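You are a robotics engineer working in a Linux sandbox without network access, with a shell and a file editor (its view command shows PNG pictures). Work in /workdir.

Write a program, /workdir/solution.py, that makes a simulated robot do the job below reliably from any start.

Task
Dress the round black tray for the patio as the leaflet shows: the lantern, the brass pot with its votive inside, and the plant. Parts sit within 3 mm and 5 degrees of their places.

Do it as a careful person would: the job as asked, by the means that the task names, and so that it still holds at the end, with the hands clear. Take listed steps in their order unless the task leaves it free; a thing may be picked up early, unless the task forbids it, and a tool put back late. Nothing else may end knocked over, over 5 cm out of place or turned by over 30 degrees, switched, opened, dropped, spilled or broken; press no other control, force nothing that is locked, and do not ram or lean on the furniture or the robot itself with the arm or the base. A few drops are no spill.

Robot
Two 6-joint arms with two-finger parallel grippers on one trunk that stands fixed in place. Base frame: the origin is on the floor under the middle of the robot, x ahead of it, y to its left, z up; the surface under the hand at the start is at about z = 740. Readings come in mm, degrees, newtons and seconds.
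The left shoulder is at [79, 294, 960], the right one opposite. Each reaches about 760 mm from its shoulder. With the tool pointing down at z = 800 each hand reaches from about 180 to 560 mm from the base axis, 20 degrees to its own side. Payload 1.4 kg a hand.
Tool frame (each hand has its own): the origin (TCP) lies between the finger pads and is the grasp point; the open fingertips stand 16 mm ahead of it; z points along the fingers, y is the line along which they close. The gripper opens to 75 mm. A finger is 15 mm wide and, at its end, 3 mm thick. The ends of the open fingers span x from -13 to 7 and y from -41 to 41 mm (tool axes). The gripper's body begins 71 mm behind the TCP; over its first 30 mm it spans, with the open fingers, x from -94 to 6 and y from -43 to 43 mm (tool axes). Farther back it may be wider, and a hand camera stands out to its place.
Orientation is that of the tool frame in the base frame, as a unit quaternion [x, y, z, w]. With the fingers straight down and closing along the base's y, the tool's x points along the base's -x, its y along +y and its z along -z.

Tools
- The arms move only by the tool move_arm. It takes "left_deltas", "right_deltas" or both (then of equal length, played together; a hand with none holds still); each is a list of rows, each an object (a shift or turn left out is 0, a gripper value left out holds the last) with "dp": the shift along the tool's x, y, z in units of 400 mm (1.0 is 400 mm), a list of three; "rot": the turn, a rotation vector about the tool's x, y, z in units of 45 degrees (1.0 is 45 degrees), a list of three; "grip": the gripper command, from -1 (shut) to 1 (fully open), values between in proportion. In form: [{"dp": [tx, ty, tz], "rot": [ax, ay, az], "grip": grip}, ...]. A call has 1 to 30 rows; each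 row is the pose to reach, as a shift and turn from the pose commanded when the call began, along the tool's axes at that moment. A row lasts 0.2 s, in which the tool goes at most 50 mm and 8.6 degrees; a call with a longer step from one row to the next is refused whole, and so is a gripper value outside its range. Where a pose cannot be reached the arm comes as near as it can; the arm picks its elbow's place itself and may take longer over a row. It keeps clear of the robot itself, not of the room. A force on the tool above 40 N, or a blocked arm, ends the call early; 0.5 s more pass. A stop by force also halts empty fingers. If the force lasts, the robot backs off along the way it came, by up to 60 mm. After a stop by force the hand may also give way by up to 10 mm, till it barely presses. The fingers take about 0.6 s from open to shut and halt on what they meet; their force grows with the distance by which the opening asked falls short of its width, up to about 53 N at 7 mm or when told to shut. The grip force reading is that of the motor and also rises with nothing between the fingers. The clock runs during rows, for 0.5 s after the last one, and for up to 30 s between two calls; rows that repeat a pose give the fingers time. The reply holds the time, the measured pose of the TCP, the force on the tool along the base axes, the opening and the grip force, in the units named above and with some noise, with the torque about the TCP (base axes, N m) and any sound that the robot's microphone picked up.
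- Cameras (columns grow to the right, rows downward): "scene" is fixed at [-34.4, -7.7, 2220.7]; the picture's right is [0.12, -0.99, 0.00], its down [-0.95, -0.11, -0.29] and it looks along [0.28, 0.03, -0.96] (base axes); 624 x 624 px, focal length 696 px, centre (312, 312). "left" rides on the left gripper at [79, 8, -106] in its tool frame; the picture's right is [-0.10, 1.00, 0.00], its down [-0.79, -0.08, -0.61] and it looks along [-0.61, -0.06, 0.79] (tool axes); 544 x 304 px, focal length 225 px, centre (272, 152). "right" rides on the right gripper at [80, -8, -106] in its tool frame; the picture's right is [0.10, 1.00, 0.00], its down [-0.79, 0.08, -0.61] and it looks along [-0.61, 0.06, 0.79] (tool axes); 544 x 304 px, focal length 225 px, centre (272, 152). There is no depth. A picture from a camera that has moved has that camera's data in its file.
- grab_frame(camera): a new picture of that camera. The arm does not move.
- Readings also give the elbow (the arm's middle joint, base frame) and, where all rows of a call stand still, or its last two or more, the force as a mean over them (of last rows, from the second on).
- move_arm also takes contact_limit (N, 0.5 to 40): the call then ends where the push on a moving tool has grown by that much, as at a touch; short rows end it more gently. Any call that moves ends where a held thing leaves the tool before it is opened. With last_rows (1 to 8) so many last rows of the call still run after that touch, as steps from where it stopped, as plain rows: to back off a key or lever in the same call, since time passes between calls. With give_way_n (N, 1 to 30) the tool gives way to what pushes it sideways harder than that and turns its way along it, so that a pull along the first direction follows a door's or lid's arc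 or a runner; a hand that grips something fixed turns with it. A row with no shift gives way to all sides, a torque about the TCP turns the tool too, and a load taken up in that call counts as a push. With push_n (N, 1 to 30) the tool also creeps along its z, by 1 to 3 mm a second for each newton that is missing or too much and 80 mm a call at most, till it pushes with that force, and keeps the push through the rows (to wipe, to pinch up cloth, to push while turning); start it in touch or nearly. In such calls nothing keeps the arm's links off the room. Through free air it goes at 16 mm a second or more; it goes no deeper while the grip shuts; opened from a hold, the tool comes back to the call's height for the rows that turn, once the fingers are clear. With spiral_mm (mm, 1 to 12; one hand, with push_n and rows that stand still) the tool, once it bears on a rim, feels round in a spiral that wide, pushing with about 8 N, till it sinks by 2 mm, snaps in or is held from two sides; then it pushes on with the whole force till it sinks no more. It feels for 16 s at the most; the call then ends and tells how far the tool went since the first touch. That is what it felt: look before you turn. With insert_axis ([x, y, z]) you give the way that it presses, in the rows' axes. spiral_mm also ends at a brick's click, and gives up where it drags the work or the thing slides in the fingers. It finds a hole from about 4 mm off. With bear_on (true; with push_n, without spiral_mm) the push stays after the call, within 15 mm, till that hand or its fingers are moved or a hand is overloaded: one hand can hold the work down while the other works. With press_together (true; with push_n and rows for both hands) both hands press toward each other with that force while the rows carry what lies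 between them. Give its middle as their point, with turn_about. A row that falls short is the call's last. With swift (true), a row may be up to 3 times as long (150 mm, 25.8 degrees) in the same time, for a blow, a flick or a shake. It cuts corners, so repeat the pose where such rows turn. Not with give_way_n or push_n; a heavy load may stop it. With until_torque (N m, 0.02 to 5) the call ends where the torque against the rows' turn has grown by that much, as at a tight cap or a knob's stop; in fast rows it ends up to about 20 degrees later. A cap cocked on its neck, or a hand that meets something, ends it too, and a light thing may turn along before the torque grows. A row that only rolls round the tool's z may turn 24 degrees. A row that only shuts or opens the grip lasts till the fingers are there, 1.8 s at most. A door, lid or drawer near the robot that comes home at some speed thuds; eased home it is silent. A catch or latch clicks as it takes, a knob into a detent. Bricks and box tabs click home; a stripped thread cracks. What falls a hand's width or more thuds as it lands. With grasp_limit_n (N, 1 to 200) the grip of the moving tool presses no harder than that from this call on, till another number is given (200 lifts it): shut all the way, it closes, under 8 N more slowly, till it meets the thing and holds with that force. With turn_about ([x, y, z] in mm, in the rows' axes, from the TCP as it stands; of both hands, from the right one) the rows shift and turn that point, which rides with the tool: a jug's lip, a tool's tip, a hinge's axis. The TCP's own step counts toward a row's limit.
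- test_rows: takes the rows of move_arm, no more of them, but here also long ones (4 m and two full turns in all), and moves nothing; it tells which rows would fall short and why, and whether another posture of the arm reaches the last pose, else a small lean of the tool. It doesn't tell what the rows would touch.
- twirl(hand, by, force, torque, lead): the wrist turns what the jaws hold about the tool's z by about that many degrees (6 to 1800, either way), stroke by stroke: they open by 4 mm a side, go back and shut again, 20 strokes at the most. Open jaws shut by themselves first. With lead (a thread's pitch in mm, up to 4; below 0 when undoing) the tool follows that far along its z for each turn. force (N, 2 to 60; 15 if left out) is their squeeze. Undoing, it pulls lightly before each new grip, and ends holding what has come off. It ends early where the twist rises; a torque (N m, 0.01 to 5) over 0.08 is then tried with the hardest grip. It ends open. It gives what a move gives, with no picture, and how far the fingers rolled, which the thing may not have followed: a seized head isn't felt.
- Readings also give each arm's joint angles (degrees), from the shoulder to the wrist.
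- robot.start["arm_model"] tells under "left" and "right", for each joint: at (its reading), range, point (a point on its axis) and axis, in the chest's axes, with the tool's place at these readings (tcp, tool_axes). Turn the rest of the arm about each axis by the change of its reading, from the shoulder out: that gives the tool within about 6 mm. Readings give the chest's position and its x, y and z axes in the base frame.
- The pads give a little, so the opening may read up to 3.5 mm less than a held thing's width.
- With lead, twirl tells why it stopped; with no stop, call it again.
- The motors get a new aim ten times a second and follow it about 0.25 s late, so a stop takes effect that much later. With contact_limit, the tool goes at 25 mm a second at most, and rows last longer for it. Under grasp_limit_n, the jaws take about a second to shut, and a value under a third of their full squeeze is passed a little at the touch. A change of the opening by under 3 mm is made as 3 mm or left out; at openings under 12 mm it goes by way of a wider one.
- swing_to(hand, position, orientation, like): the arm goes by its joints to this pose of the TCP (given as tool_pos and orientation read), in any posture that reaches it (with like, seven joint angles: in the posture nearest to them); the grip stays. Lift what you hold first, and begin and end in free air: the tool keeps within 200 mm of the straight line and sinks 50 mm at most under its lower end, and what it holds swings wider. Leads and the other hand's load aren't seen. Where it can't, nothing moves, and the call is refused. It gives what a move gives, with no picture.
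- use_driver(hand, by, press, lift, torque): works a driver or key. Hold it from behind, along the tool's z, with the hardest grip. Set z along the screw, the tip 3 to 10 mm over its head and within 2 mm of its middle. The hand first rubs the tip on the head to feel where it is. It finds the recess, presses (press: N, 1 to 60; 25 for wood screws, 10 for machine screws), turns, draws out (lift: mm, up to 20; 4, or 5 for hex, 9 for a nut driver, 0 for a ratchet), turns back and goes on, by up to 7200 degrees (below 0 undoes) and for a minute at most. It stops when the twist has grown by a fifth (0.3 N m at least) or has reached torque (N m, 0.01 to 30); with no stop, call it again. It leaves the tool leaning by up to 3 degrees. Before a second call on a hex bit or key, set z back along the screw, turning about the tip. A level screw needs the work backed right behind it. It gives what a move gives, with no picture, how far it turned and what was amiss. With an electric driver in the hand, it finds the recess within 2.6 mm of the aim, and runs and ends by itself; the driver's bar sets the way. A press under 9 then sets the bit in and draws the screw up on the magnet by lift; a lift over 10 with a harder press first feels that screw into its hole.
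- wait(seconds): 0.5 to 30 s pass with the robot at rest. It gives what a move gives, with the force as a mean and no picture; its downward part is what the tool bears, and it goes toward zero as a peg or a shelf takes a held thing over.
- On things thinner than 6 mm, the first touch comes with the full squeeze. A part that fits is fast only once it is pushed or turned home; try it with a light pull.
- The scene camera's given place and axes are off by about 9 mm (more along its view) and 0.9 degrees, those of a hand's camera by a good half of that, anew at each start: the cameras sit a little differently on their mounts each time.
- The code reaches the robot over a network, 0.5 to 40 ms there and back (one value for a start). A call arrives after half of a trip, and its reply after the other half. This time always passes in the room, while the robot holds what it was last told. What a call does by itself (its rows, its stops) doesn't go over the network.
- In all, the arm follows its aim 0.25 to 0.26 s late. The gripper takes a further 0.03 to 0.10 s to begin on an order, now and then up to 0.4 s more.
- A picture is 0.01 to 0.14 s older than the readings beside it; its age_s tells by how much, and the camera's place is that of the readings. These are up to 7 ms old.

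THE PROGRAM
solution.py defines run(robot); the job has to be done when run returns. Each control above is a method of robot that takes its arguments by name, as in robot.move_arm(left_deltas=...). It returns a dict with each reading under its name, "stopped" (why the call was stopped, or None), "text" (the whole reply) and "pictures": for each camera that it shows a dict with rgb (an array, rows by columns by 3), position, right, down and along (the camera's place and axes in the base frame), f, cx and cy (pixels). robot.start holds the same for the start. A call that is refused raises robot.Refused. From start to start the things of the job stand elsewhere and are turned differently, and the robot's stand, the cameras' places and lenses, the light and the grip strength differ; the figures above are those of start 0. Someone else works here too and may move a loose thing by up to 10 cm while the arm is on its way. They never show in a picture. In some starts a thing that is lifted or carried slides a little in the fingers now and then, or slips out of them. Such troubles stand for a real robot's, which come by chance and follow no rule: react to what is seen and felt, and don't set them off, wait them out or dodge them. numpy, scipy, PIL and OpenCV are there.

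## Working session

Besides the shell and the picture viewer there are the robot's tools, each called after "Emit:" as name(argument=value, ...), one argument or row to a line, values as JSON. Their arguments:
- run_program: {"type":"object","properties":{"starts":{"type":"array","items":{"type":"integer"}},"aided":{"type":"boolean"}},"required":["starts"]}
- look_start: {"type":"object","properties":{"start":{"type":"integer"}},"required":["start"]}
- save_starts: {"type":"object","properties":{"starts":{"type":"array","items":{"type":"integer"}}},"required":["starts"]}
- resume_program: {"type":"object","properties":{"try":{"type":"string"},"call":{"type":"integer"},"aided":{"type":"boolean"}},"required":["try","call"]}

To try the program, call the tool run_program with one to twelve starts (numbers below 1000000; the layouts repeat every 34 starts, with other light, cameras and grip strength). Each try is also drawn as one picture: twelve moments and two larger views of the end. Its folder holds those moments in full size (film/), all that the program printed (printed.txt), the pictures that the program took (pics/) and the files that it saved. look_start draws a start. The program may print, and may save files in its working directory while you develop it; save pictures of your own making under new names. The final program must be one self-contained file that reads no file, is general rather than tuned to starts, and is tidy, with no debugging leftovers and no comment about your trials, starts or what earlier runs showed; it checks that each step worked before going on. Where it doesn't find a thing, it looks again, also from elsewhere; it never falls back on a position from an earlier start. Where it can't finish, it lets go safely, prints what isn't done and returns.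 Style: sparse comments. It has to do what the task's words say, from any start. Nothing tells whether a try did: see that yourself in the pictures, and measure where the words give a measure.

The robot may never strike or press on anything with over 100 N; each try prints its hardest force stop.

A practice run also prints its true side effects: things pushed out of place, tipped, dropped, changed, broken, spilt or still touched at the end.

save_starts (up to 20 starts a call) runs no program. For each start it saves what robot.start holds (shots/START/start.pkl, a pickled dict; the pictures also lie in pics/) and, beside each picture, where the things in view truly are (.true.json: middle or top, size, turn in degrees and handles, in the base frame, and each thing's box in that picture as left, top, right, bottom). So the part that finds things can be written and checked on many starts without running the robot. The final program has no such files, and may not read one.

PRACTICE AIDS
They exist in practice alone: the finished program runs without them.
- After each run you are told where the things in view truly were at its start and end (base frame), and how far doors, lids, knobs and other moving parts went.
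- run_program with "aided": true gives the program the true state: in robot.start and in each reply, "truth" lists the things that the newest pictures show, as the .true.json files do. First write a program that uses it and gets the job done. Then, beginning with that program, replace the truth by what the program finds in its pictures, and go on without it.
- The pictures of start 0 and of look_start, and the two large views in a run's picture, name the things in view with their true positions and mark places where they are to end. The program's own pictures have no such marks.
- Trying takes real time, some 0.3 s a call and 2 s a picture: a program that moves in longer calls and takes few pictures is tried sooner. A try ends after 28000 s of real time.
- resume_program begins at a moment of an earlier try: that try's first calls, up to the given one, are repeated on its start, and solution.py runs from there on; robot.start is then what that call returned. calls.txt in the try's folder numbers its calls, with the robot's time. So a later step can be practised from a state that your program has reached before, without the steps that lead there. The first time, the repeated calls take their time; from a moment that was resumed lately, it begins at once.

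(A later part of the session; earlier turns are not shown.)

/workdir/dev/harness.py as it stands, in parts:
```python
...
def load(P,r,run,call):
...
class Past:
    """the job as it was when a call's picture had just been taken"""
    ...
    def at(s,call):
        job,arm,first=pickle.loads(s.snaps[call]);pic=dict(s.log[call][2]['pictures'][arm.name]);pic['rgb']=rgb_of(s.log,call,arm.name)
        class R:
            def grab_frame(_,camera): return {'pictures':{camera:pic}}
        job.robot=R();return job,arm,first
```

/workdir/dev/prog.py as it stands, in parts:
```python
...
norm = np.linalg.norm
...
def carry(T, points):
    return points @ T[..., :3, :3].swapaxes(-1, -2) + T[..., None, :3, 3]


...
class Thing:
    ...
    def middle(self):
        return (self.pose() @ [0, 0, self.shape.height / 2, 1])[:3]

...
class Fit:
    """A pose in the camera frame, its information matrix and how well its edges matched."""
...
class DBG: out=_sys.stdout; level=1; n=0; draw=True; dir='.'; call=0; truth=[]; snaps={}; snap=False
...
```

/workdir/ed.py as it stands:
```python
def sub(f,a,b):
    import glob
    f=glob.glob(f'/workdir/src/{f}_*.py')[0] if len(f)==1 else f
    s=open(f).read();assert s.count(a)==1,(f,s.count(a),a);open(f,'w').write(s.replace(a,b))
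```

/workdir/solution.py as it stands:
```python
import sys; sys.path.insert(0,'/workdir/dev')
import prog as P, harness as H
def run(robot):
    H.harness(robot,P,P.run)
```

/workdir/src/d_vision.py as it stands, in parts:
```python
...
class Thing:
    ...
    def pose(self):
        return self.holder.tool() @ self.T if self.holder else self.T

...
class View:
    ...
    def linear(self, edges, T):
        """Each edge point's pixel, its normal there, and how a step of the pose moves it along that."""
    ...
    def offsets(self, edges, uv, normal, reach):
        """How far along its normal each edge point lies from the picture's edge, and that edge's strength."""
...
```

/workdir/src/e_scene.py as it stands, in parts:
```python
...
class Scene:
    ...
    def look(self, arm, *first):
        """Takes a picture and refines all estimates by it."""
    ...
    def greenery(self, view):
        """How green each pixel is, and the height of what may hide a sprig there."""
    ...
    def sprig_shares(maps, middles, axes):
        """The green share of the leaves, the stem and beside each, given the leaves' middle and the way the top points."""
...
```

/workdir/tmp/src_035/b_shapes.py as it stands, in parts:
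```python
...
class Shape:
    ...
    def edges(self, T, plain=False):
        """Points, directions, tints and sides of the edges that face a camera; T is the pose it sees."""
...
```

View /workdir/tmp/sheet.png

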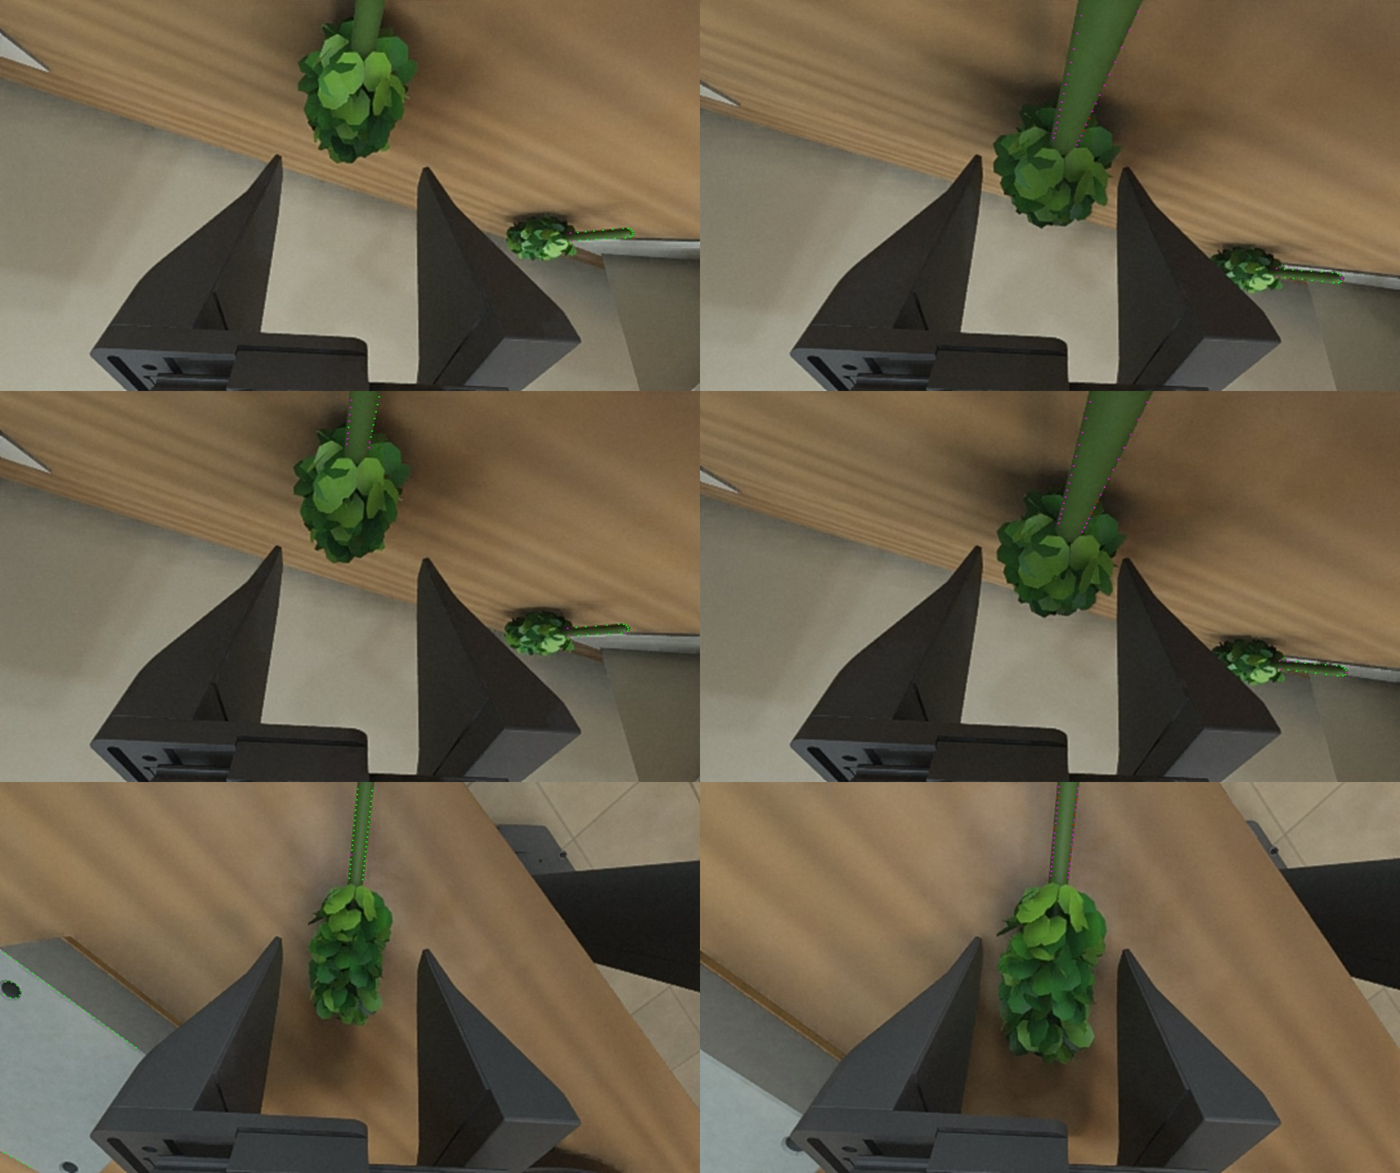

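```bash
cd /workdir; cat src/d_vision.py; grep -n "sprig" src/b_shapes.py; cat dev/harness.py | head -120
```

```text
# ---------------------------------------------------------------- seeing

WOOD = np.array([.56, .44, .31])


class Thing:
    """A thing and its pose: in the room, or in the tool frame of the arm that holds it."""

    def __init__(self, belief, name):
        self.belief, self.name, self.shape = belief, name, SHAPES[name]
        self.index = belief.add(self, np.zeros(6))
        self.T = self.holder = None
        self.missed, self.shaded = 0, False

    def nudge(self, step):
        if self.T is not None:
            self.T = nudged(self.T, step)

    def put(self, T, sigma):
        self.T, self.holder, self.missed, self.shaded = T, None, 0, False
        self.belief.reset(self.index, sigma)

    def pose(self):
        return self.holder.tool() @ self.T if self.holder else self.T

    def spot(self):
        return self.pose()[:3, 3]

    def middle(self):
        return (self.pose() @ [0, 0, self.shape.height / 2, 1])[:3]

    def tilt(self):
        return np.arccos(np.clip(self.pose()[Z, Z], -1, 1))

    def jacobian(self):
        J = self.holder.jacobian(self.spot()) if self.holder else np.zeros((6, len(self.belief.P)))
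        J[:, self.index] = both(self.holder.tool()) if self.holder else np.eye(6)
        return J

    def spread(self, mm, degrees, about=None):
        """The covariance of a shift and a turn about some point, along the room's axes. Fingers leave little play across them."""
        root = np.diag(sigmas(mm, degrees))
        if self.holder:
            tool = self.holder.tool()
            root, about = both(tool) * [1, .4, 1, .6, 1, .6] @ both(tool).T @ root, tool[:3, 3]
        root = lever(np.zeros(3) if about is None else self.spot() - about) @ root
        return root @ root.T

    def loosen(self, mm, degrees=0., about=None):
        axes = both(self.holder.tool()) if self.holder else np.eye(6)
        self.belief.P[np.ix_(self.index, self.index)] += axes.T @ self.spread(mm, degrees, about) @ axes

    def hand_to(self, arm):
        """From now on it rides with this arm, or with None stands in the room."""
        T, J = self.pose(), self.jacobian()
        if arm:
            J = both(arm.tool()).T @ (J - arm.jacobian(T[:3, 3]))
            T = inverse(arm.tool()) @ T
            arm.held = self
            arm.friction.expect_load(self.shape.kg)
        elif self.holder:
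            self.holder.held = None
            self.holder.friction.expect_load(0)
        self.belief.remap(self.index, J)
        self.T, self.holder = T, arm


def pixels(points):
    return points[..., :2] / np.maximum(points[..., 2:], 1.) * FOCAL + CENTRE


def sample(image, uv, how=cv2.INTER_LINEAR):
    count = uv.size // 2
    flat = np.zeros((count // 256 + 1, 256, 2), np.float32)
    flat.reshape(-1, 2)[:count] = uv.reshape(-1, 2)
    return cv2.remap(image, flat, None, how).reshape(flat.size // 2, -1)[:count].reshape(uv.shape[:-1] + image.shape[2:])


class Fit:
    """A pose in the camera frame, its information matrix and how well its edges matched."""

    def __init__(self, T, H, count, match):
        self.T, self.H, self.count, self.match = T, H, count, match


class View:
    """One picture from a hand camera."""

    def __init__(self, rgb, arm):
        self.arm, self.rgb = arm, rgb
        self.lab = cv2.GaussianBlur(cv2.cvtColor(np.float32(rgb) / 255, cv2.COLOR_RGB2Lab), (0, 0), .7)
        self.free = np.ones((HEIGHT, WIDTH), np.uint8)
        self.depth = np.full((HEIGHT, WIDTH), 1e4, np.float32)
        self.fits = {}
        self.camera = arm.camera()

    def mask_hand(self):
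        T, half = inverse(self.arm.lens()), self.arm.width / 2
        finger = np.vstack([FINGER, [[-60, 0, -60], [12, 0, -63]]]) + [0, half, 0]
        rail = np.array([[x, y, z] for x, z in ((12, -61), (17, -64), (12, -100), (-60, -100)) for y in (-half - 20, half + 20)])
        for points in (finger[[0, 1, 2, 3, 4, 5, 9, 8]], finger[[0, 5, 6, 7, 9, 8]], rail):
            for side in (1, -1):
                cv2.fillConvexPoly(self.free, cv2.convexHull(np.int32(pixels(carry(T, points * [1, side, 1])) + .5)), 0)
        self.free = cv2.erode(self.free, np.ones((7, 7), np.uint8), borderValue=0)
        self.depth *= self.free

    def mask_arm(self, arm):
        """Notes what the other arm hides."""
        centres, radii, _ = arm.balls(arm.q, arm.width)
        centres = carry(inverse(self.camera), centres)
        for centre, radius in zip(centres, radii):
            if radius and centre[Z] > max(radius, .5 * norm(centre)):
                size = int(1.15 * radius * FOCAL * norm(centre) / centre[Z] ** 2)
                disc = cv2.circle(np.zeros_like(self.free), np.int32(pixels(centre)).tolist(), size, 1, -1) > 0
                self.depth[disc] = np.minimum(self.depth[disc], centre[Z])
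        for finger in np.split(centres[radii == 0], 2):
            if (finger[:, Z] > .3 * norm(finger, axis=1)).all():
                patch = cv2.fillConvexPoly(np.zeros_like(self.free), cv2.convexHull(np.int32(pixels(finger))), 1) > 0
                self.depth[patch] = np.minimum(self.depth[patch], finger[:, Z].mean())

    def shows(self, points):
        return (points[..., Z] > 25) & (points[..., Z] < sample(self.depth, pixels(points), cv2.INTER_NEAREST))

    def slope(self, tint, blur, masked):
        """The direction in which a tint grows, faded out where it hardly does."""
        image = cv2.GaussianBlur(self.lab if tint == ANY else self.lab @ TINTS[tint], (0, 0), blur)
        g = np.stack([cv2.Sobel(image, cv2.CV_32F, 1, 0), cv2.Sobel(image, cv2.CV_32F, 0, 1)], -1) * (blur + .5) / 8
        if tint == ANY:
            g = np.take_along_axis(g, (g * g).sum(3).argmax(2)[..., None, None], 2)[:, :, 0]
        return g / np.sqrt((g * g).sum(2, keepdims=True) + 3) * (self.free[..., None] if masked else 1)

    def score(self, edges, poses, blur):
        """How well the edges lie on the picture's, and how much of them shows, for each of many poses."""
        if len(poses) > 600:
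            return np.hstack([self.score(edges, some, blur) for some in np.array_split(poses, len(poses) // 600 + 1)])
        points = carry(poses, edges[:, :3])
        uv = pixels(points)
        way = unit(pixels(carry(poses, edges[:, :3] + .2 * edges[:, 3:6])) - uv)
        total = np.zeros(uv.shape[:-1])
        for tint in np.unique(edges[:, 6]).astype(int):
            k = edges[:, 6] == tint
            g = sample(self.slope(tint, blur, not self.free.all()), uv[:, k])
            fit = g[..., 0] * way[:, k, 1] - g[..., 1] * way[:, k, 0]
            total[:, k] = np.where(edges[k, 7] == EITHER, abs(fit), fit * edges[k, 7])
        shown = self.shows(points)
        return np.array([(np.maximum(total * total * total, -.2) * shown).mean(1), shown.mean(1)])

    def visible(self, shape, T, others=(), faded=None):
        """The edges that show. Those of the faded tint count with any contrast."""
        edges = shape.edges(T)
        edges[edges[:, 6] == faded, 6:] = ANY, EITHER
        if len(edges):
            edges = edges[self.shows(carry(T, edges[:, :3]))]
        if len(edges) and shape is not SHAPES['hand']:
            edges = edges[~shape.hides(edges[:, :3], inverse(T)[:3, 3], 2., -.8)]
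        for other, there in others:
            if len(edges):
                back = inverse(there)
                edges = edges[~other.hides(carry(back @ T, edges[:, :3]), back[:3, 3], 4., 1.5)]
        return edges

    def linear(self, edges, T):
        """Each edge point's pixel, its normal there, and how a step of the pose moves it along that."""
        points = carry(T, edges[:, :3])
        uv = pixels(points)
        way = unit(pixels(carry(T, edges[:, :3] + .2 * edges[:, 3:6])) - uv)
        normal = np.c_[way[:, 1], -way[:, 0]]
        g = np.c_[normal, -(normal * points[:, :2]).sum(1) / points[:, Z]] * FOCAL / points[:, 2:]
        return uv, normal, np.c_[g, np.cross(points - T[:3, 3], g)]

    def offsets(self, edges, uv, normal, reach):
        """How far along its normal each edge point lies from the picture's edge, and that edge's strength."""
        s = np.arange(-reach - 1, reach + 1.1, .5)
        lab = sample(self.lab, uv[:, None] + normal[:, None] * s[:, None], cv2.INTER_CUBIC)
        change, s = lab[:, 2:] - lab[:, :-2], s[2:-2]
        size = norm(change, axis=2)
        wanted = (change * TINTS[edges[:, 6].astype(int), None]).sum(2)
        wanted = np.where(edges[:, 7:] == EITHER, size, np.minimum(size, 3 * wanted * edges[:, 7:]))[:, 1:-1]
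        a, b, c = size[:, :-2], size[:, 1:-1], size[:, 2:]
        peaks = np.where((b >= a) & (b >= c), np.maximum(wanted, 0), 0)
        k = np.arange(len(uv)), (np.sqrt(peaks) * np.exp(-(s / reach) ** 2)).argmax(1)
        fine = .25 * (a - c)[k] / np.minimum((a - 2 * b + c)[k], -1e-6)
        return s[k[1]] + np.clip(fine, -.5, .5), peaks[k]

    def search(self, edges, T, S, spread):
        """The best of many poses drawn from the covariance S, which is worth so many pixels."""
        random = np.random.default_rng(0)
        edges = edges[::max(1, len(edges) // 110)]
        values, axes = np.linalg.eigh(S)
        root, best, scale = axes * np.sqrt(np.maximum(values, 0)), np.zeros(6), 1.
        while spread * scale > .5:
            blur = float(np.clip(np.round(spread * scale / 4), .5, 4))
            draws = best + scale * random.normal(size=(int(np.clip(250 * spread * scale, 300, 4000)), 6))
            draws[0] = best
            score = self.score(edges, nudged(T, draws @ root.T), blur)[0]
            best, scale = draws[(score - .003 * (draws ** 2).sum(1)).argmax()], scale * .35
        return nudged(T, root @ best)

    def fit(self, shape, T, S, others=(), faded=None):
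        """Lays a shape's edges on the picture's, starting from the pose T with the covariance S."""
        edges, start = self.visible(shape, T, others, faded), T
        if len(edges) < 14:
            return None
        G = self.linear(edges, T)[2]
        spread = np.percentile(np.sqrt(((G @ S) * G).sum(1)), 80)
        if spread > 1:
            T = self.search(edges, T, S, spread)
            edges = self.visible(shape, T, others, faded)
            if len(edges) < 14:
                return None
        for reach in (3, 2.5, 2, 2, 2):
            uv, normal, G = self.linear(edges, T)
            d, strength = self.offsets(edges, uv, normal, reach)
            weight = np.clip((strength - .8) / 4, 0, 1) / (1 + (d / (.28 * reach)) ** 2) ** 1.5 / .45 ** 2
            swell = edges[:, 7] * weight
            pull, total = G.T @ swell, abs(swell).sum() + 1 / (1. if shape.tip else .15) ** 2
            H = G.T @ (G * weight[:, None]) - np.outer(pull, pull) / total
            b = G.T @ (weight * d) - pull * (swell @ d) / total
            off = gap(T, start)
            step = S @ np.linalg.solve(np.eye(6) + H @ S, b + H @ off) - off
            T, b = nudged(T, step), b - H @ step
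        rest = np.linalg.solve(H + np.diag(sigmas(30, 20) ** -2), b)
        fit = Fit(T, H, len(edges), np.mean((abs(d) < .9) & (strength > 1.8)))
        fit.rest, fit.edges = rest, edges
        fit.d, fit.weight, fit.G = d, weight, G  # dbg
        return fit

    def colours(self, wood):
        """Masks of the parts' colours, with the light's cast taken out by the table's colour."""
        h, s, v = cv2.split(cv2.cvtColor(cv2.GaussianBlur(np.float32(self.rgb), (0, 0), .8) * np.float32(WOOD / wood), cv2.COLOR_RGB2HSV))
        masks = {'black': (v < .42) & (s < .3), 'white': (v > .38) & (s < .22),
                 'cream': (v > .42) & (s > .09) & (s < .36) & (h > 36) & (h < 70),
                 'brass': (h > 24) & (h < 62) & ((s > .62) | (h > 43) & (s > .35)),
                 'pink': ((h > 320) | (h < 24)) & (s > .14),
                 'moss': (h > 54) & (h < 115) & (s > .15) & (v < .55)}
        return {name: np.uint8(mask) * self.free for name, mask in masks.items()}
175:    'sprig': Shape(
import sys,pickle,traceback,time,os,json
import numpy as np,cv2
class Proxy:
    def __init__(s,robot,DBG):
        s.r=robot;s.start=robot.start;s.Refused=robot.Refused;s.log=[('start',{},robot.start)];s.D=DBG;s.seen=[];s.note(robot.start)
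    def note(s,r):
        new=r.get('truth') or []
        s.seen=[t for t in s.seen if not any(t['name']==x['name'] and ('sprig' != t['name'][-5:] or np.linalg.norm(np.subtract(t['centre'],x['centre']))<25) for x in new)]+list(new)
        s.D.truth=s.seen
    def __getattr__(s,n):
        if n.startswith('__'): raise AttributeError(n)
        def f(**k):
            r=getattr(s.r,n)(**k);s.D.call+=1;s.log.append((n,k,dict(r,pictures={c:dict(p,png=cv2.imencode('.png',p['rgb'])[1],rgb=None) for c,p in r.get('pictures',{}).items()})))
            if n=='grab_frame': s.note(r)
            return r
        return f
def snapshot(job,name):
    r=job.robot;job.robot=None;pickle.dump(job,open(name,'wb'));job.robot=r
def harness(robot,P,body):
    P.DBG.out=open('log.txt','w');P.DBG.snap=True;P.DBG.snaps={};P.DBG.call=P.DBG.n=0;r=Proxy(robot,P.DBG);t=time.process_time()
    try: body(r)
    except Exception:
        print(traceback.format_exc()[-600:]);P.dbg(traceback.format_exc())
    P.dbg('END cpu',time.process_time()-t,'calls',P.DBG.call)
    pickle.dump([(n,k,{'truth':x.get('truth')}) for n,k,x in r.log],open('truth.pkl','wb'))
    pickle.dump(r.log,open('log.pkl','wb'));pickle.dump(P.DBG.snaps,open('snaps.pkl','wb'))
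def report(P,job,truth=None):
    truth=truth or P.DBG.truth
    for t in job.known():
        c=(t.pose()@[0,0,t.shape.height/2,1])[:3] if t.name!='leaflet' else (t.pose()@[96,0,132,1])[:3]
        m=[x for x in truth if x['name'].endswith(t.name)]
        if m:
            x=min(m,key=lambda x:np.linalg.norm(c-x['centre']));z=t.pose()[:3,2]
            yaw=np.arctan2(z[1],z[0]) if t.name=='sprig' else np.arctan2(*t.pose()[1::-1,0])
            P.dbg('REP',t.name,c,'err',c-x['centre'],'tilt',t.tilt()/P.RAD,x['tilt'],'yaw',yaw/P.RAD,x['yaw'])
    P.dbg('unknown',[t.name for t in [*job.parts.values(),*job.sprigs] if t.T is None])
class Replay:
    """replays a logged run, as long as the calls are of the same kind"""
    class Refused(Exception): pass
    def __init__(s,d): s.log=pickle.load(open(d+'/log.pkl','rb'));s.start=s.log[0][2];s.k=0
    def __getattr__(s,n):
        if n.startswith('__'): raise AttributeError(n)
        def f(**k):
            s.k+=1;assert s.log[s.k][0]==n,(s.k,n);return s.log[s.k][2]
        return f
def load(P,r,run,call):
    job=pickle.load(open(f'/workdir/runs/{run}/job{call}.pkl','rb'));job.robot=r;P.DBG.call=call
    for t in [*job.parts.values(),*job.sprigs]: t.shape=P.SHAPES[t.name]
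    fresh=object.__new__(P.Job);r0=pickle.load(open(f'/workdir/shots/0/start.pkl','rb'))
    class R: start=r0
    fresh.__init__(R)
    for k,v in vars(fresh).items():
        if not hasattr(job,k): setattr(job,k,v)
    for a,b in zip([*job.arms,*job.parts.values(),*job.sprigs],[*fresh.arms,*fresh.parts.values(),*fresh.sprigs]):
        for k,v in vars(b).items():
            if not hasattr(a,k): setattr(a,k,v)
    for n,s in fresh.seats.items(): s.host=job.parts[s.host.name];job.seats[n]=s
    return job

def rgb_of(log,call,name):
    return cv2.imdecode(log[call][2]['pictures'][name]['png'],cv2.IMREAD_COLOR)
class Past:
    """the job as it was when a call's picture had just been taken"""
    def __init__(s,run):
        import glob
        d=sorted(glob.glob(f'/workdir/runs/{run}*'))[0];s.log=pickle.load(open(d+'/log.pkl','rb'));s.snaps=pickle.load(open(d+'/snaps.pkl','rb'));s.dir=d
    def at(s,call):
        job,arm,first=pickle.loads(s.snaps[call]);pic=dict(s.log[call][2]['pictures'][arm.name]);pic['rgb']=rgb_of(s.log,call,arm.name)
        class R:
            def grab_frame(_,camera): return {'pictures':{camera:pic}}
        job.robot=R();return job,arm,first
```

```bash
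cd /workdir; sed -n 172,185p src/b_shapes.py; grep -n "TINTS" src/b_shapes.py | head -3; cat > t131.py <<'E'
import sys; sys.path.insert(0,'dev')
import numpy as np, prog as P, harness as H
np.set_printoptions(precision=1,suppress=True,linewidth=200)
P.DBG.out=open('/dev/null','w')
run=sys.argv[1]; past=H.Past(run)
for call in map(int,sys.argv[2:]):
    job,arm,first=past.at(call)
    view=job.look(arm,*first)
    for t in first:
        f=view.fits.get(t)
        if t in job.sprigs:
            T=t.pose()
            sh=job.sprig_shares([(view,job.greenery(view))],(T@[0,0,P.LEAVES,1])[None,:3],T[None,:3,2])[:,0]
            print(call,f and (f.count,round(f.match,2)),'shares',np.round(sh*100))
            if f:
                uv,n,G=view.linear(f.edges,f.T); d,s=view.offsets(f.edges,uv,n,2)
                print(' d',d); print(' s',s); print(' z',P.carry(f.T,f.edges[:,:3])[:,2])
E
OMP_NUM_THREADS=1 python t131.py 035_start350 1167 1194 1309 1311; git -C . status 2>/dev/null | head -1; ls
```

```text
        [(56.6, 96.7, PALE, IN, ALL), (51.1, 96.6, PALE, OUT, ALL)]
        + [(r, z, PALE, side, ALL, x, y) for x, y, z in HOLES for r, side in ((7.05, IN), (4.05, OUT))],
        paint=[(53.8, 97, 'white'), (12, 80, 'moss')], kg=.4, waist=49),
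    'sprig': Shape(
        [(0, 0), (3.5, 2), (3.5, 62), (17, 72), (22, 90), (22, 118), (12, 136), (0, 138)],
        walls=[(3.5, 5, 3.5, 55, GREEN)], kg=.02, tip=True, give=4, waist=LEAVES),
    'block': Shape(
        [(-55, 0), (55, 0), (55, 40), (-55, 40)], depth=110,
        lines=outline([(55, 55, 40), (-55, 55, 40), (-55, -55, 40), (55, -55, 40), (55, 55, 40)], PALE),
        rings=[(4.3, z, PALE, OUT, ALL, x, y) for x, y, z in SOCKETS],
        paint=[(48, 40, 'white'), (20, 40, 'white')]),
    'leaflet': Shape(
        [(0, 0), (193, 0), (193, 2), (6, 2), (48, 80), (134, 110), (134, 265)], depth=420,
        lines=outline([(80, 210, 158), (0, 210, 1), (0, -210, 1), (80, -210, 158)], PALE)),
6:TINTS = np.float32([[1, -.5, -.5], [-1, -.5, -.7], [.5, -.5, 1], [.15, 0, 1], [0, 1, -.6], [0, -1, .1], [0, 0, 0]])
1167 (29, np.float64(0.03)) shares [93. 92. 59. 31.]
 d [-2.1 -2.1 -1.8 -1.8 -1.5 -1.4 -1.4 -1.5 -1.3  2.   2.2 -1.5 -1.1 -1.5 -2.2 -2.  -1.8 -1.8 -1.4 -1.1 -1.3 -1.4 -1.5 -0.7 -1.1  0.4  2.1 -2.2 -1.5]
 s [ 8.9  8.7  6.8  6.5  7.6  5.2  8.5  9.4  3.7  2.2  2.3  0.   3.8  0.   8.5  8.3  7.8  6.4  6.5  5.6  6.   9.7 10.3  4.   1.5  1.4  1.4  0.   0. ]
 z [39.7 43.  46.3 49.5 52.8 56.  59.3 62.6 65.8 69.1 72.4 75.6 78.9 82.1 36.6 39.9 43.1 46.4 49.6 52.9 56.2 59.4 62.7 65.9 69.2 72.5 75.7 79.  82.3]
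1194 (31, np.float64(0.03)) shares [93. 92. 46. 36.]
 d [-1.6 -1.5 -1.4 -1.2 -1.1 -1.  -1.4 -1.2 -1.1 -2.5  1.6 -1.5 -1.5 -1.1 -1.5 -1.5 -1.4 -1.4 -1.1 -1.3 -1.  -1.  -1.  -1.  -0.8  1.4 -0.6 -1.6  2.2 -1.5 -2.5]
 s [8.6 7.5 6.6 6.7 7.  6.  7.  7.8 9.  0.  1.8 0.  0.  5.1 0.  8.2 7.8 6.8 6.4 6.  5.7 5.7 7.3 9.4 4.3 1.4 0.9 0.  1.1 0.  0. ]
 z [39.2 42.  44.9 47.8 50.7 53.6 56.5 59.3 62.2 65.1 68.  70.9 73.7 76.6 79.5 36.3 39.2 42.1 45.  47.9 50.7 53.6 56.5 59.4 62.3 65.2 68.  70.9 73.8 76.7 79.6]
1309 (38, np.float64(0.97)) shares [93. 90.  0.  0.]
 d [-0.8 -0.7 -0.5 -0.8 -0.7 -0.8 -0.8 -0.5 -0.9 -0.8 -0.7 -0.9 -0.7 -0.9 -0.9 -0.6 -0.8 -0.9 -0.6 -0.7 -0.9 -0.7 -0.9 -0.7 -0.9 -0.6 -0.8 -0.8 -0.6 -0.9 -0.6 -0.7 -0.7 -0.6 -0.8 -0.6 -0.8 -0.7]
 s [11.1 11.8 10.1 10.3  9.8  8.9  9.9  9.6  9.8  9.3  9.  10.1 10.  10.4 11.6 10.5  9.2 10.3  9.3  9.1  9.   9.1  8.9  8.3  9.5  7.6  8.4  7.6  8.6  8.3  7.8  8.   8.3  9.8  9.1  9.3  9.3  8.8]
 z [139.4 140.1 140.8 141.4 142.1 142.8 143.4 144.1 144.8 145.4 146.1 146.7 147.4 148.1 148.7 149.4 150.1 150.7 151.4 139.5 140.2 140.9 141.5 142.2 142.9 143.5 144.2 144.9 145.5 146.2 146.8 147.5 148.2
 148.8 149.5 150.2 150.8 151.5]
1311 (38, np.float64(0.18)) shares [93. 84.  0.  0.]
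 d [-1.1 -1.  -0.8 -1.1 -1.1 -0.9 -1.2 -1.  -0.9 -1.  -1.  -1.  -1.1 -1.  -1.  -1.1 -0.9 -1.  -1.1 -0.9 -1.1 -0.9 -1.1 -0.9 -1.  -1.1 -0.9 -1.  -0.9 -1.  -1.  -0.9 -0.9 -0.8 -1.  -0.9 -0.9 -1. ]
 s [ 9.7 10.9  9.8 10.  11.   9.6  9.8 10.4  9.6 10.6 10.5  9.5 11.3 10.9 10.4 11.3 10.4  9.9  9.5  9.2  9.4  9.   9.6  8.5  9.   8.3  9.1  8.4  8.   9.   8.4  9.3  9.5  9.  10.1  9.1 10.8  9.8]
 z [106.6 107.1 107.6 108.1 108.6 109.1 109.7 110.2 110.7 111.2 111.7 112.2 112.7 113.2 113.7 114.2 114.7 115.2 115.8 106.6 107.1 107.6 108.2 108.7 109.2 109.7 110.2 110.7 111.2 111.7 112.2 112.7 113.2
 113.7 114.3 114.8 115.3 115.8]
acc.py
build.py
dev
e1.py
e2.py
e3.py
ed.py
lg.sh
mem.sh
pics
rp.py
runs
shots
solution.py
src
start0
t1.py
t10.py
t100.py
t101.py
t102.py
t103.py
t104.py
t105.py
t106.py
t107.py
t108.py
t109.py
t11.py
t110.py
t111.py
t112.py
t113.py
t114.py
t115.py
t116.py
t117.py
t118.py
t119.py
t12.py
t120.py
t121.py
t122.py
t123.py
t124.py
t125.py
t126.py
t127.py
t128.py
t129.py
t13.py
t130.py
t131.py
t14.py
t15.py
t16.py
t17.py
t18.py
t19.py
t2.py
t20.py
t21.py
t22.py
t23.py
t24.py
t25.py
t26.py
t27.py
t3.py
t30.py
t31.py
t32.py
t4.py
t40.py
t41.py
t42.py
t43.py
t44.py
t45.py
t46.py
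t47.py
t48.py
t5.py
t50.py
t51.py
t52.py
t53.py
t54.py
t55.py
t56.py
t57.py
t58.py
t6.py
t60.py
t61.py
t62.py
t63.py
t64.py
t65.py
t66.py
t67.py
t68.py
t69.py
t7.py
t70.py
t71.py
t72.py
t73.py
t74.py
t75.py
t76.py
t77.py
t78.py
t79.py
t8.py
t80.py
t81.py
t82.py
t83.py
t84.py
t85.py
t86.py
t87.py
t88.py
t89.py
t9.py
t90.py
t91.py
t92.py
t93.py
t94.py
t95.py
t96.py
t97.py
t98.py
t99.py
tab.py
tmp
tools_m.py
v000.jpg
```

```bash
cd /workdir; cat > t132.py <<'E'
import sys,re,glob; sys.path.insert(0,'dev')
import numpy as np, prog as P, harness as H
np.set_printoptions(precision=2,suppress=True,linewidth=200)
P.DBG.out=open('/dev/null','w')
for run in sys.argv[1:]:
    past=H.Past(run); rows=[]
    txt=open(past.dir+'/log.txt').read()
    calls=[int(c) for c in re.findall(r'^\[(\d+)\] look \d+ \w+ (?:plar\S+ )?sprg',txt,re.M)]
    for call in calls[::3]:
        job,arm,first=past.at(call)
        view=job.look(arm,*first)
        for t in first:
            f=view.fits.get(t)
            if t in job.sprigs and f and f.count>=20:
                uv,n,G=view.linear(f.edges,f.T); d,s=view.offsets(f.edges,uv,n,2.5)
                z=P.carry(f.T,f.edges[:,:3])[:,2]; k=s>3
                if k.sum()>15: rows.append((np.median(z[k]),np.median(d[k]),np.median(d[k]*z[k]/P.FOCAL),f.match,bool(t.holder)))
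    r=np.array(rows)
    print(run,len(r))
    for lo,hi in (0,90),(90,130),(130,180),(180,400):
        k=(r[:,0]>=lo)&(r[:,0]<hi)
        if k.any(): print('   z',lo,hi,'n',k.sum(),'d px',np.percentile(r[k,1],[10,50,90]),'mm',np.percentile(r[k,2],[10,50,90]),'match',np.percentile(r[k,3],[10,50]))
E
(OMP_NUM_THREADS=1 python t132.py 035_start350 035_start363 035_start354 035_start351 > tmp/a.txt 2>&1 &  OMP_NUM_THREADS=1 python t132.py 035_start356 035_start344 035_start349 035_start371 > tmp/b.txt 2>&1; wait); cat tmp/a.txt tmp/b.txt; grep -n "def edges" -A42 src/b_shapes.py
```

```text
035_start350 33
   z 0 90 n 2 d px [-1.42 -1.23 -1.04] mm [-0.35 -0.29 -0.23] match [0.04 0.09]
   z 90 130 n 9 d px [-0.91  0.08  0.55] mm [-0.49  0.04  0.29] match [0.45 0.77]
   z 130 180 n 8 d px [-0.43 -0.32 -0.16] mm [-0.31 -0.25 -0.12] match [0.81 0.97]
   z 180 400 n 14 d px [-0.45 -0.01  0.08] mm [-0.37 -0.01  0.09] match [0.86 0.92]
035_start363 30
   z 130 180 n 16 d px [-0.57 -0.32  0.25] mm [-0.35 -0.23  0.16] match [0.81 0.91]
   z 180 400 n 14 d px [-0.52 -0.3  -0.17] mm [-0.44 -0.32 -0.17] match [0.86 0.94]
035_start354 28
   z 130 180 n 12 d px [-0.69 -0.37  0.52] mm [-0.48 -0.25  0.31] match [0.86 0.96]
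   z 180 400 n 16 d px [-0.56 -0.28 -0.09] mm [-0.47 -0.27 -0.1 ] match [0.87 0.92]
035_start351 25
   z 130 180 n 8 d px [-0.63  0.17  0.63] mm [-0.43  0.12  0.42] match [0.7  0.87]
   z 180 400 n 17 d px [-0.5  -0.07  0.23] mm [-0.46 -0.07  0.24] match [0.91 0.94]
035_start356 26
   z 0 90 n 1 d px [-1.29 -1.29 -1.29] mm [-0.35 -0.35 -0.35] match [0.1 0.1]
   z 90 130 n 4 d px [-0.56 -0.03  0.64] mm [-0.3  -0.03  0.36] match [0.91 0.96]
   z 130 180 n 10 d px [-0.52 -0.42  0.39] mm [-0.36 -0.28  0.23] match [0.64 0.92]
   z 180 400 n 11 d px [-0.4  -0.21  0.02] mm [-0.36 -0.23  0.02] match [0.9  0.94]
035_start344 27
   z 90 130 n 4 d px [-0.72 -0.18  0.35] mm [-0.4  -0.09  0.18] match [0.68 0.8 ]
   z 130 180 n 16 d px [-0.54 -0.34 -0.03] mm [-0.38 -0.23 -0.02] match [0.79 0.94]
   z 180 400 n 7 d px [-0.4  -0.12 -0.04] mm [-0.39 -0.13 -0.03] match [0.86 0.94]
035_start349 28
   z 90 130 n 1 d px [0.47 0.47 0.47] mm [0.23 0.23 0.23] match [1. 1.]
   z 130 180 n 15 d px [-0.64 -0.39  0.53] mm [-0.42 -0.31  0.32] match [0.68 0.89]
   z 180 400 n 12 d px [-0.5  -0.22 -0.1 ] mm [-0.5  -0.23 -0.1 ] match [0.85 0.91]
035_start371 26
   z 130 180 n 8 d px [-0.48  0.01  0.49] mm [-0.34  0.01  0.31] match [0.89 0.96]
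   z 180 400 n 18 d px [-0.42 -0.12  0.13] mm [-0.38 -0.12  0.14] match [0.86 0.95]
52:    def edges(self, T, plain=False):
53-        """Points, directions, tints and sides of the edges that face a camera; T is the pose it sees."""
54-        eye = inverse(T)[:3, 3]
55-        bearing, rows = np.arctan2(eye[Y], eye[X]), [np.zeros((0, 8))]
56-
57-        def count(length, middle, most):
58-            return int(np.clip(length * FOCAL / norm(eye - middle) / 3, 4, most))
59-
60-        def add(points, way, tint, side):
61-            rows.append(np.c_[points, way + 0 * points, np.tile([tint, side], (len(points), 1))])
62-
63-        for r, z, tint, side, arc, *centre in self.rings:
64-            if plain and centre:
65-                continue
66-            r, z, middle = np.atleast_1d(r), np.atleast_1d(z), np.r_[centre or (0, 0), 0]
67-            a = bearing + np.linspace(0, 2 * np.pi, max(10, count(2 * np.pi * r[0], middle + [0, 0, z[0]], 140)), endpoint=False)
68-            out = circle(1, 0, a)
69-            sight = unit(eye - middle - circle(r[0], z[0], a))
70-            up = np.sign(sight[0, Z])
71-            facing = up * (sight * out).sum(1)
72-            k = (np.outer(up * sight[:, Z], r) - np.outer(facing, z)).argmax(1)
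73-            keep = (abs(sight[:, Z]) > .2) & (arc * facing >= 0)
74-            add((middle + circle(r[k], z[k], a))[keep], np.cross([0, 0, up], out[keep]), tint, side)
75-        for r0, z0, r1, z1, tint in self.walls:
76-            aside = np.hypot(eye[X], eye[Y])
77-            if aside > 1.5 * max(r0, r1):
78-                length = np.hypot(r1 - r0, z1 - z0) * aside / norm(eye - [0, 0, z1])
79-                f = np.linspace(0, 1, count(length, [0, 0, z1], 30))[:, None]
80-                for side in (1, -1):
81-                    a = bearing + side * np.arccos(r0 / aside)
82-                    ends = circle(r0, z0, a), circle(r1, z1, a)
83-                    add(ends[0] + f * (ends[1] - ends[0]), side * unit(ends[1] - ends[0]), tint, IN)
84-                if self.tip:
85-                    across = circle(1, 0, bearing + np.pi / 2)
86-                    down, a = np.cross(across, unit(eye)), np.linspace(-1.1, 1.1, 6)[:, None]
87-                    down *= -np.sign(down[Z])
88-                    add([0, 0, r0] + r0 * (down * np.cos(a) + across * np.sin(a)), across * np.cos(a) - down * np.sin(a), tint, IN)
89-        for a, b, tint in self.lines:
90-            a, b = np.array(a, float), np.array(b, float)
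91-            n = count(norm(b - a), (a + b) / 2, 40)
92-            add(a + (np.arange(n)[:, None] + .5) / n * (b - a), unit(b - a), tint, IN)
93-        return np.vstack(rows)
94-
```

```bash
cd /workdir; cp dev/prog.py dev/prog_old.py; python - <<'E'
from ed import sub
sub('d', """        fit = Fit(T, H, len(edges), np.mean((abs(d) < .9) & (strength > 1.8)))
""", """        if shape.tip:  # a stem looks thicker or thinner, as its background has it
            d = d - edges[:, 7] * np.clip(swell @ d / total, -1.3, 1.3)
        fit = Fit(T, H, len(edges), np.mean((abs(d) < .9) & (strength > 1.8)))
""")
E
python build.py dev; cat > t133.py <<'E'
import sys,re,glob,pickle,importlib.util; sys.path.insert(0,'dev')
import numpy as np
which=sys.argv[1]
spec=importlib.util.spec_from_file_location('prog',f'dev/{which}.py'); P=importlib.util.module_from_spec(spec); sys.modules['prog']=P; spec.loader.exec_module(P)
import harness as H
P.DBG.out=open('/dev/null','w')
out={}
for run in sys.argv[2:]:
    past=H.Past(run)
    txt=open(past.dir+'/log.txt').read()
    calls=[int(c) for c in re.findall(r'^\[(\d+)\] look \d+ \w+ (?:plar\S+ )?sprg',txt,re.M)]
    for call in calls:
        job,arm,first=past.at(call)
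        view=job.look(arm,*first)
        truth=[x for x in past.log[call][2].get('truth') or [] if x['name'].endswith('sprig')]
        for t in first:
            f=view.fits.get(t)
            if t in job.sprigs and f:
                c=t.middle()
                out[run,call]=(f.count,f.match,c,t.pose()[:3,2],bool(t.holder),t.missed)
pickle.dump(out,open(f'tmp/{which}_sprigs.pkl','wb'))
E
R="035_start350 035_start363 035_start354 035_start351 035_start356 035_start344 035_start349 035_start371 035_start367 035_start372"
time (OMP_NUM_THREADS=1 python t133.py prog $R & OMP_NUM_THREADS=1 python t133.py prog_old $R; wait)
python - <<'E'
import pickle,numpy as np
np.set_printoptions(precision=2,suppress=True)
a=pickle.load(open('/workdir/tmp/prog_old_sprigs.pkl','rb'));b=pickle.load(open('/workdir/tmp/prog_sprigs.pkl','rb'))
print(len(a),len(b))
m=np.array([(a[k][1],b[k][1]) for k in a if k in b]); print('match pct',np.percentile(m,[2,5,10,25,50],axis=0).T)
for k in a:
    if k in b:
        d=np.linalg.norm(a[k][2]-b[k][2])
        if d>.5 or (a[k][1]>.45)!=(b[k][1]>.45): print(k,a[k][0],round(a[k][1],2),'->',b[k][0],round(b[k][1],2),'moved',(b[k][2]-a[k][2]),'held',a[k][4])
E
```

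```text
952 952
match pct [[0.25 0.48 0.65 0.83 0.93]
 [0.52 0.67 0.76 0.88 0.96]]
('035_start350', 1167) 29 0.03 -> 30 0.9 moved [-0.34 -0.64  1.22] held False
('035_start350', 1192) 17 0.47 -> 17 0.41 moved [-0.01  0.05 -0.11] held False
('035_start350', 1194) 31 0.03 -> 30 0.93 moved [-0.02 -0.39  1.38] held False
('035_start350', 1225) 29 0.0 -> 31 0.94 moved [-0.2  -0.32  1.74] held False
('035_start350', 1256) 29 0.14 -> 31 0.87 moved [-0.03 -0.37  1.47] held False
('035_start350', 1285) 22 0.41 -> 22 0.5 moved [ 0.13 -0.15 -0.46] held False
('035_start350', 1287) 14 0.36 -> 14 0.5 moved [-0.01 -0.02  0.06] held False
('035_start350', 1311) 38 0.18 -> 38 1.0 moved [ 0.02 -0.03 -0.04] held False
('035_start363', 782) 16 0.19 -> 16 0.88 moved [-1.28 -0.14 -0.05] held False
('035_start363', 784) 16 0.31 -> 16 0.88 moved [-1.12 -0.17 -0.12] held True
('035_start363', 787) 16 0.38 -> 16 0.88 moved [-0.65 -0.85 -0.48] held True
('035_start354', 376) 16 0.38 -> 16 0.88 moved [-1.95  0.25 -0.14] held False
('035_start354', 378) 16 0.25 -> 16 0.88 moved [-1.74  0.19 -0.25] held True
('035_start354', 381) 16 0.25 -> 16 0.88 moved [-1.11 -1.25 -0.46] held True
('035_start354', 489) 32 0.97 -> 34 1.0 moved [-0.23 -0.07  0.83] held True
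('035_start351', 485) 34 1.0 -> 34 0.82 moved [-0.24 -0.01 -2.24] held True
('035_start351', 529) 15 0.4 -> 15 0.87 moved [-1.34  0.02 -0.  ] held False
('035_start351', 531) 16 0.38 -> 16 0.88 moved [-0.95 -0.09 -0.07] held True
('035_start351', 534) 15 0.27 -> 15 0.93 moved [-0.71  0.78 -0.12] held True
('035_start356', 420) 38 1.0 -> 39 1.0 moved [-0.34  0.19  3.73] held True
('035_start356', 465) 16 0.31 -> 16 0.69 moved [0.02 0.02 0.01] held False
('035_start356', 467) 31 0.1 -> 31 0.55 moved [-0.02 -0.01 -0.  ] held False
('035_start356', 498) 16 0.06 -> 16 0.88 moved [-0.7   1.02 -0.04] held False
('035_start356', 500) 18 0.06 -> 18 0.89 moved [-0.61  1.09 -0.09] held True
('035_start356', 503) 18 0.11 -> 18 0.89 moved [-0.03  1.2  -0.51] held True
('035_start356', 622) 52 0.81 -> 52 0.96 moved [ 0.38 -0.27  4.71] held True
('035_start344', 603) 42 0.83 -> 44 0.77 moved [ 3.02 -0.19  1.43] held False
('035_start344', 624) 18 0.33 -> 18 0.67 moved [2.99 1.81 0.09] held False
('035_start344', 626) 18 0.17 -> 18 0.83 moved [2.63 0.85 0.18] held True
('035_start344', 629) 18 0.39 -> 18 0.89 moved [-1.07  3.08 -1.27] held True
('035_start344', 662) 44 0.7 -> 46 0.7 moved [ 0.57 -0.02  0.69] held True
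('035_start344', 699) 16 0.19 -> 16 0.75 moved [ 1.42 -1.46  0.01] held False
('035_start344', 701) 16 0.38 -> 16 0.81 moved [ 1.35 -1.43 -0.03] held True
('035_start344', 705) 16 0.38 -> 16 0.88 moved [-1.91 -0.48 -1.18] held True
('035_start349', 503) 14 0.43 -> 14 0.86 moved [-1.08  0.85 -0.11] held True
('035_start349', 577) 18 0.22 -> 18 0.89 moved [1.16 2.66 0.03] held False
('035_start349', 579) 18 0.22 -> 18 0.89 moved [ 1.02  2.68 -0.01] held True
('035_start349', 582) 18 0.22 -> 18 0.94 moved [-0.28  2.61 -1.46] held True
('035_start371', 466) 14 0.5 -> 14 0.43 moved [0.15 0.13 0.09] held True
('035_start371', 574) 14 0.29 -> 14 0.86 moved [-0.52 -1.18 -0.05] held False
('035_start371', 576) 14 0.43 -> 14 0.86 moved [-0.47 -1.03 -0.12] held True
('035_start367', 428) 36 0.97 -> 36 1.0 moved [-0.37  1.02  2.22] held True
('035_start367', 591) 50 0.8 -> 52 0.9 moved [-1.43 -1.01 -3.29] held True
('035_start367', 594) 36 0.75 -> 34 0.94 moved [ 0.18  0.44 -8.62] held True
real	2m20.310s
user	4m29.412s
sys	0m2.570s
```

```bash
cd /workdir; python - <<'E'
import pickle,numpy as np,re
np.set_printoptions(precision=1,suppress=True)
a=pickle.load(open('/workdir/tmp/prog_old_sprigs.pkl','rb'));b=pickle.load(open('/workdir/tmp/prog_sprigs.pkl','rb'))
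T={}
for k in a:
    if k in b and np.linalg.norm(a[k][2]-b[k][2])>.9:
        run,call=k
        txt=open(f'runs/{run}/log.txt').read()
        ls=[l for l in txt.splitlines() if l.startswith(f'[{call}]') and ('sprig true' in l or 'moved' in l)]
        # neighbours' err as the frame offset
        errs=[(int(c),np.array(e.split(),float)) for c,e in re.findall(r'^\[(\d+)\]\s+\| sprig true .*? err \[([^\]]*)\]',txt,re.M)]
        ref=np.median([e for c,e in errs if abs(c-call)<40],0)
        e=[e for c,e in errs if c==call]
        if e: print(k,a[k][0],round(a[k][1],2),'->',round(b[k][1],2),'old',e[0]-ref,'new',e[0]-ref+b[k][2]-a[k][2],'along' if any('along' in l for l in ls) else '')
E
```

```text
('035_start350', 1167) 29 0.03 -> 0.9 old [ 0.   0.  -0.3] new [-0.3 -0.6  0.9] 
('035_start350', 1194) 31 0.03 -> 0.93 old [0.  0.  0.7] new [-0.  -0.4  2.1] 
('035_start350', 1225) 29 0.0 -> 0.94 old [ 0.   0.  -0.6] new [-0.2 -0.3  1.1] 
('035_start350', 1256) 29 0.14 -> 0.87 old [0.  0.2 0.6] new [-0.  -0.2  2.1] 
('035_start363', 782) 16 0.19 -> 0.88 old [ 0.7 -0.8 -1.2] new [-0.6 -0.9 -1.2] 
('035_start363', 784) 16 0.31 -> 0.88 old [ 0.7  0.1 -0.6] new [-0.4 -0.1 -0.7] 
('035_start363', 787) 16 0.38 -> 0.88 old [-0.4  0.1 -1.1] new [-1.1 -0.8 -1.6] 
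('035_start354', 376) 16 0.38 -> 0.88 old [ 0.2 -2.3  1.1] new [-1.8 -2.1  1. ] 
('035_start354', 378) 16 0.25 -> 0.88 old [-0.5 -1.4  0.1] new [-2.2 -1.2 -0.2] 
('035_start354', 381) 16 0.25 -> 0.88 old [ 0.8 -1.2 -0.1] new [-0.3 -2.5 -0.6] 
('035_start351', 529) 15 0.4 -> 0.87 old [0.4 2.1 0.1] new [-0.9  2.1  0.1] 
('035_start351', 531) 16 0.38 -> 0.88 old [ 0.7  1.6 -0.3] new [-0.2  1.5 -0.4] 
('035_start351', 534) 15 0.27 -> 0.93 old [ 1.1 -0.2 -1.8] new [ 0.4  0.6 -1.9] 
('035_start356', 420) 38 1.0 -> 1.0 old [ 0.8  0.4 -2. ] new [0.4 0.6 1.7] 
('035_start356', 498) 16 0.06 -> 0.88 old [ 0.1 -1.3 -0.5] new [-0.5 -0.3 -0.5] 
('035_start356', 500) 18 0.06 -> 0.89 old [-0.2 -1.3  0.6] new [-0.8 -0.2  0.5] 
('035_start356', 503) 18 0.11 -> 0.89 old [-1.1  0.6  0.2] new [-1.1  1.8 -0.3] 
('035_start344', 603) 42 0.83 -> 0.77 old [ 1.1 -0.3  0. ] new [ 4.1 -0.5  1.4] 
('035_start344', 624) 18 0.33 -> 0.67 old [-3.  1.  0.] new [-0.   2.8  0.1] 
('035_start344', 626) 18 0.17 -> 0.83 old [-2.9  0.7  1.5] new [-0.3  1.5  1.7] 
('035_start344', 629) 18 0.39 -> 0.89 old [-0.2 -3.2  2.3] new [-1.3 -0.2  1. ] 
('035_start344', 699) 16 0.19 -> 0.75 old [-0.6  2.1 -1.1] new [ 0.8  0.6 -1.1] 
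('035_start344', 701) 16 0.38 -> 0.81 old [-0.1  1.9  1.4] new [1.2 0.5 1.4] 
('035_start344', 705) 16 0.38 -> 0.88 old [ 2.8  2.7 -0.2] new [ 0.9  2.2 -1.4] 
('035_start349', 503) 14 0.43 -> 0.86 old [ 0.  -2.9  0. ] new [-1.1 -2.  -0.1] 
('035_start349', 577) 18 0.22 -> 0.89 old [-2.9 -4.1  0. ] new [-1.7 -1.4  0. ] 
('035_start349', 579) 18 0.22 -> 0.89 old [-3.5 -4.   1.7] new [-2.5 -1.3  1.7] 
('035_start349', 582) 18 0.22 -> 0.94 old [-1.7 -2.2  4.4] new [-2.   0.4  2.9] 
('035_start371', 574) 14 0.29 -> 0.86 old [ 3.6 -3.9  0.1] new [ 3.1 -5.1  0.1] 
('035_start371', 576) 14 0.43 -> 0.86 old [ 3.4 -4.5  1.8] new [ 2.9 -5.5  1.6] 
('035_start367', 428) 36 0.97 -> 1.0 old [ 0.   0.1 -0.1] new [-0.4  1.1  2.1] 
```

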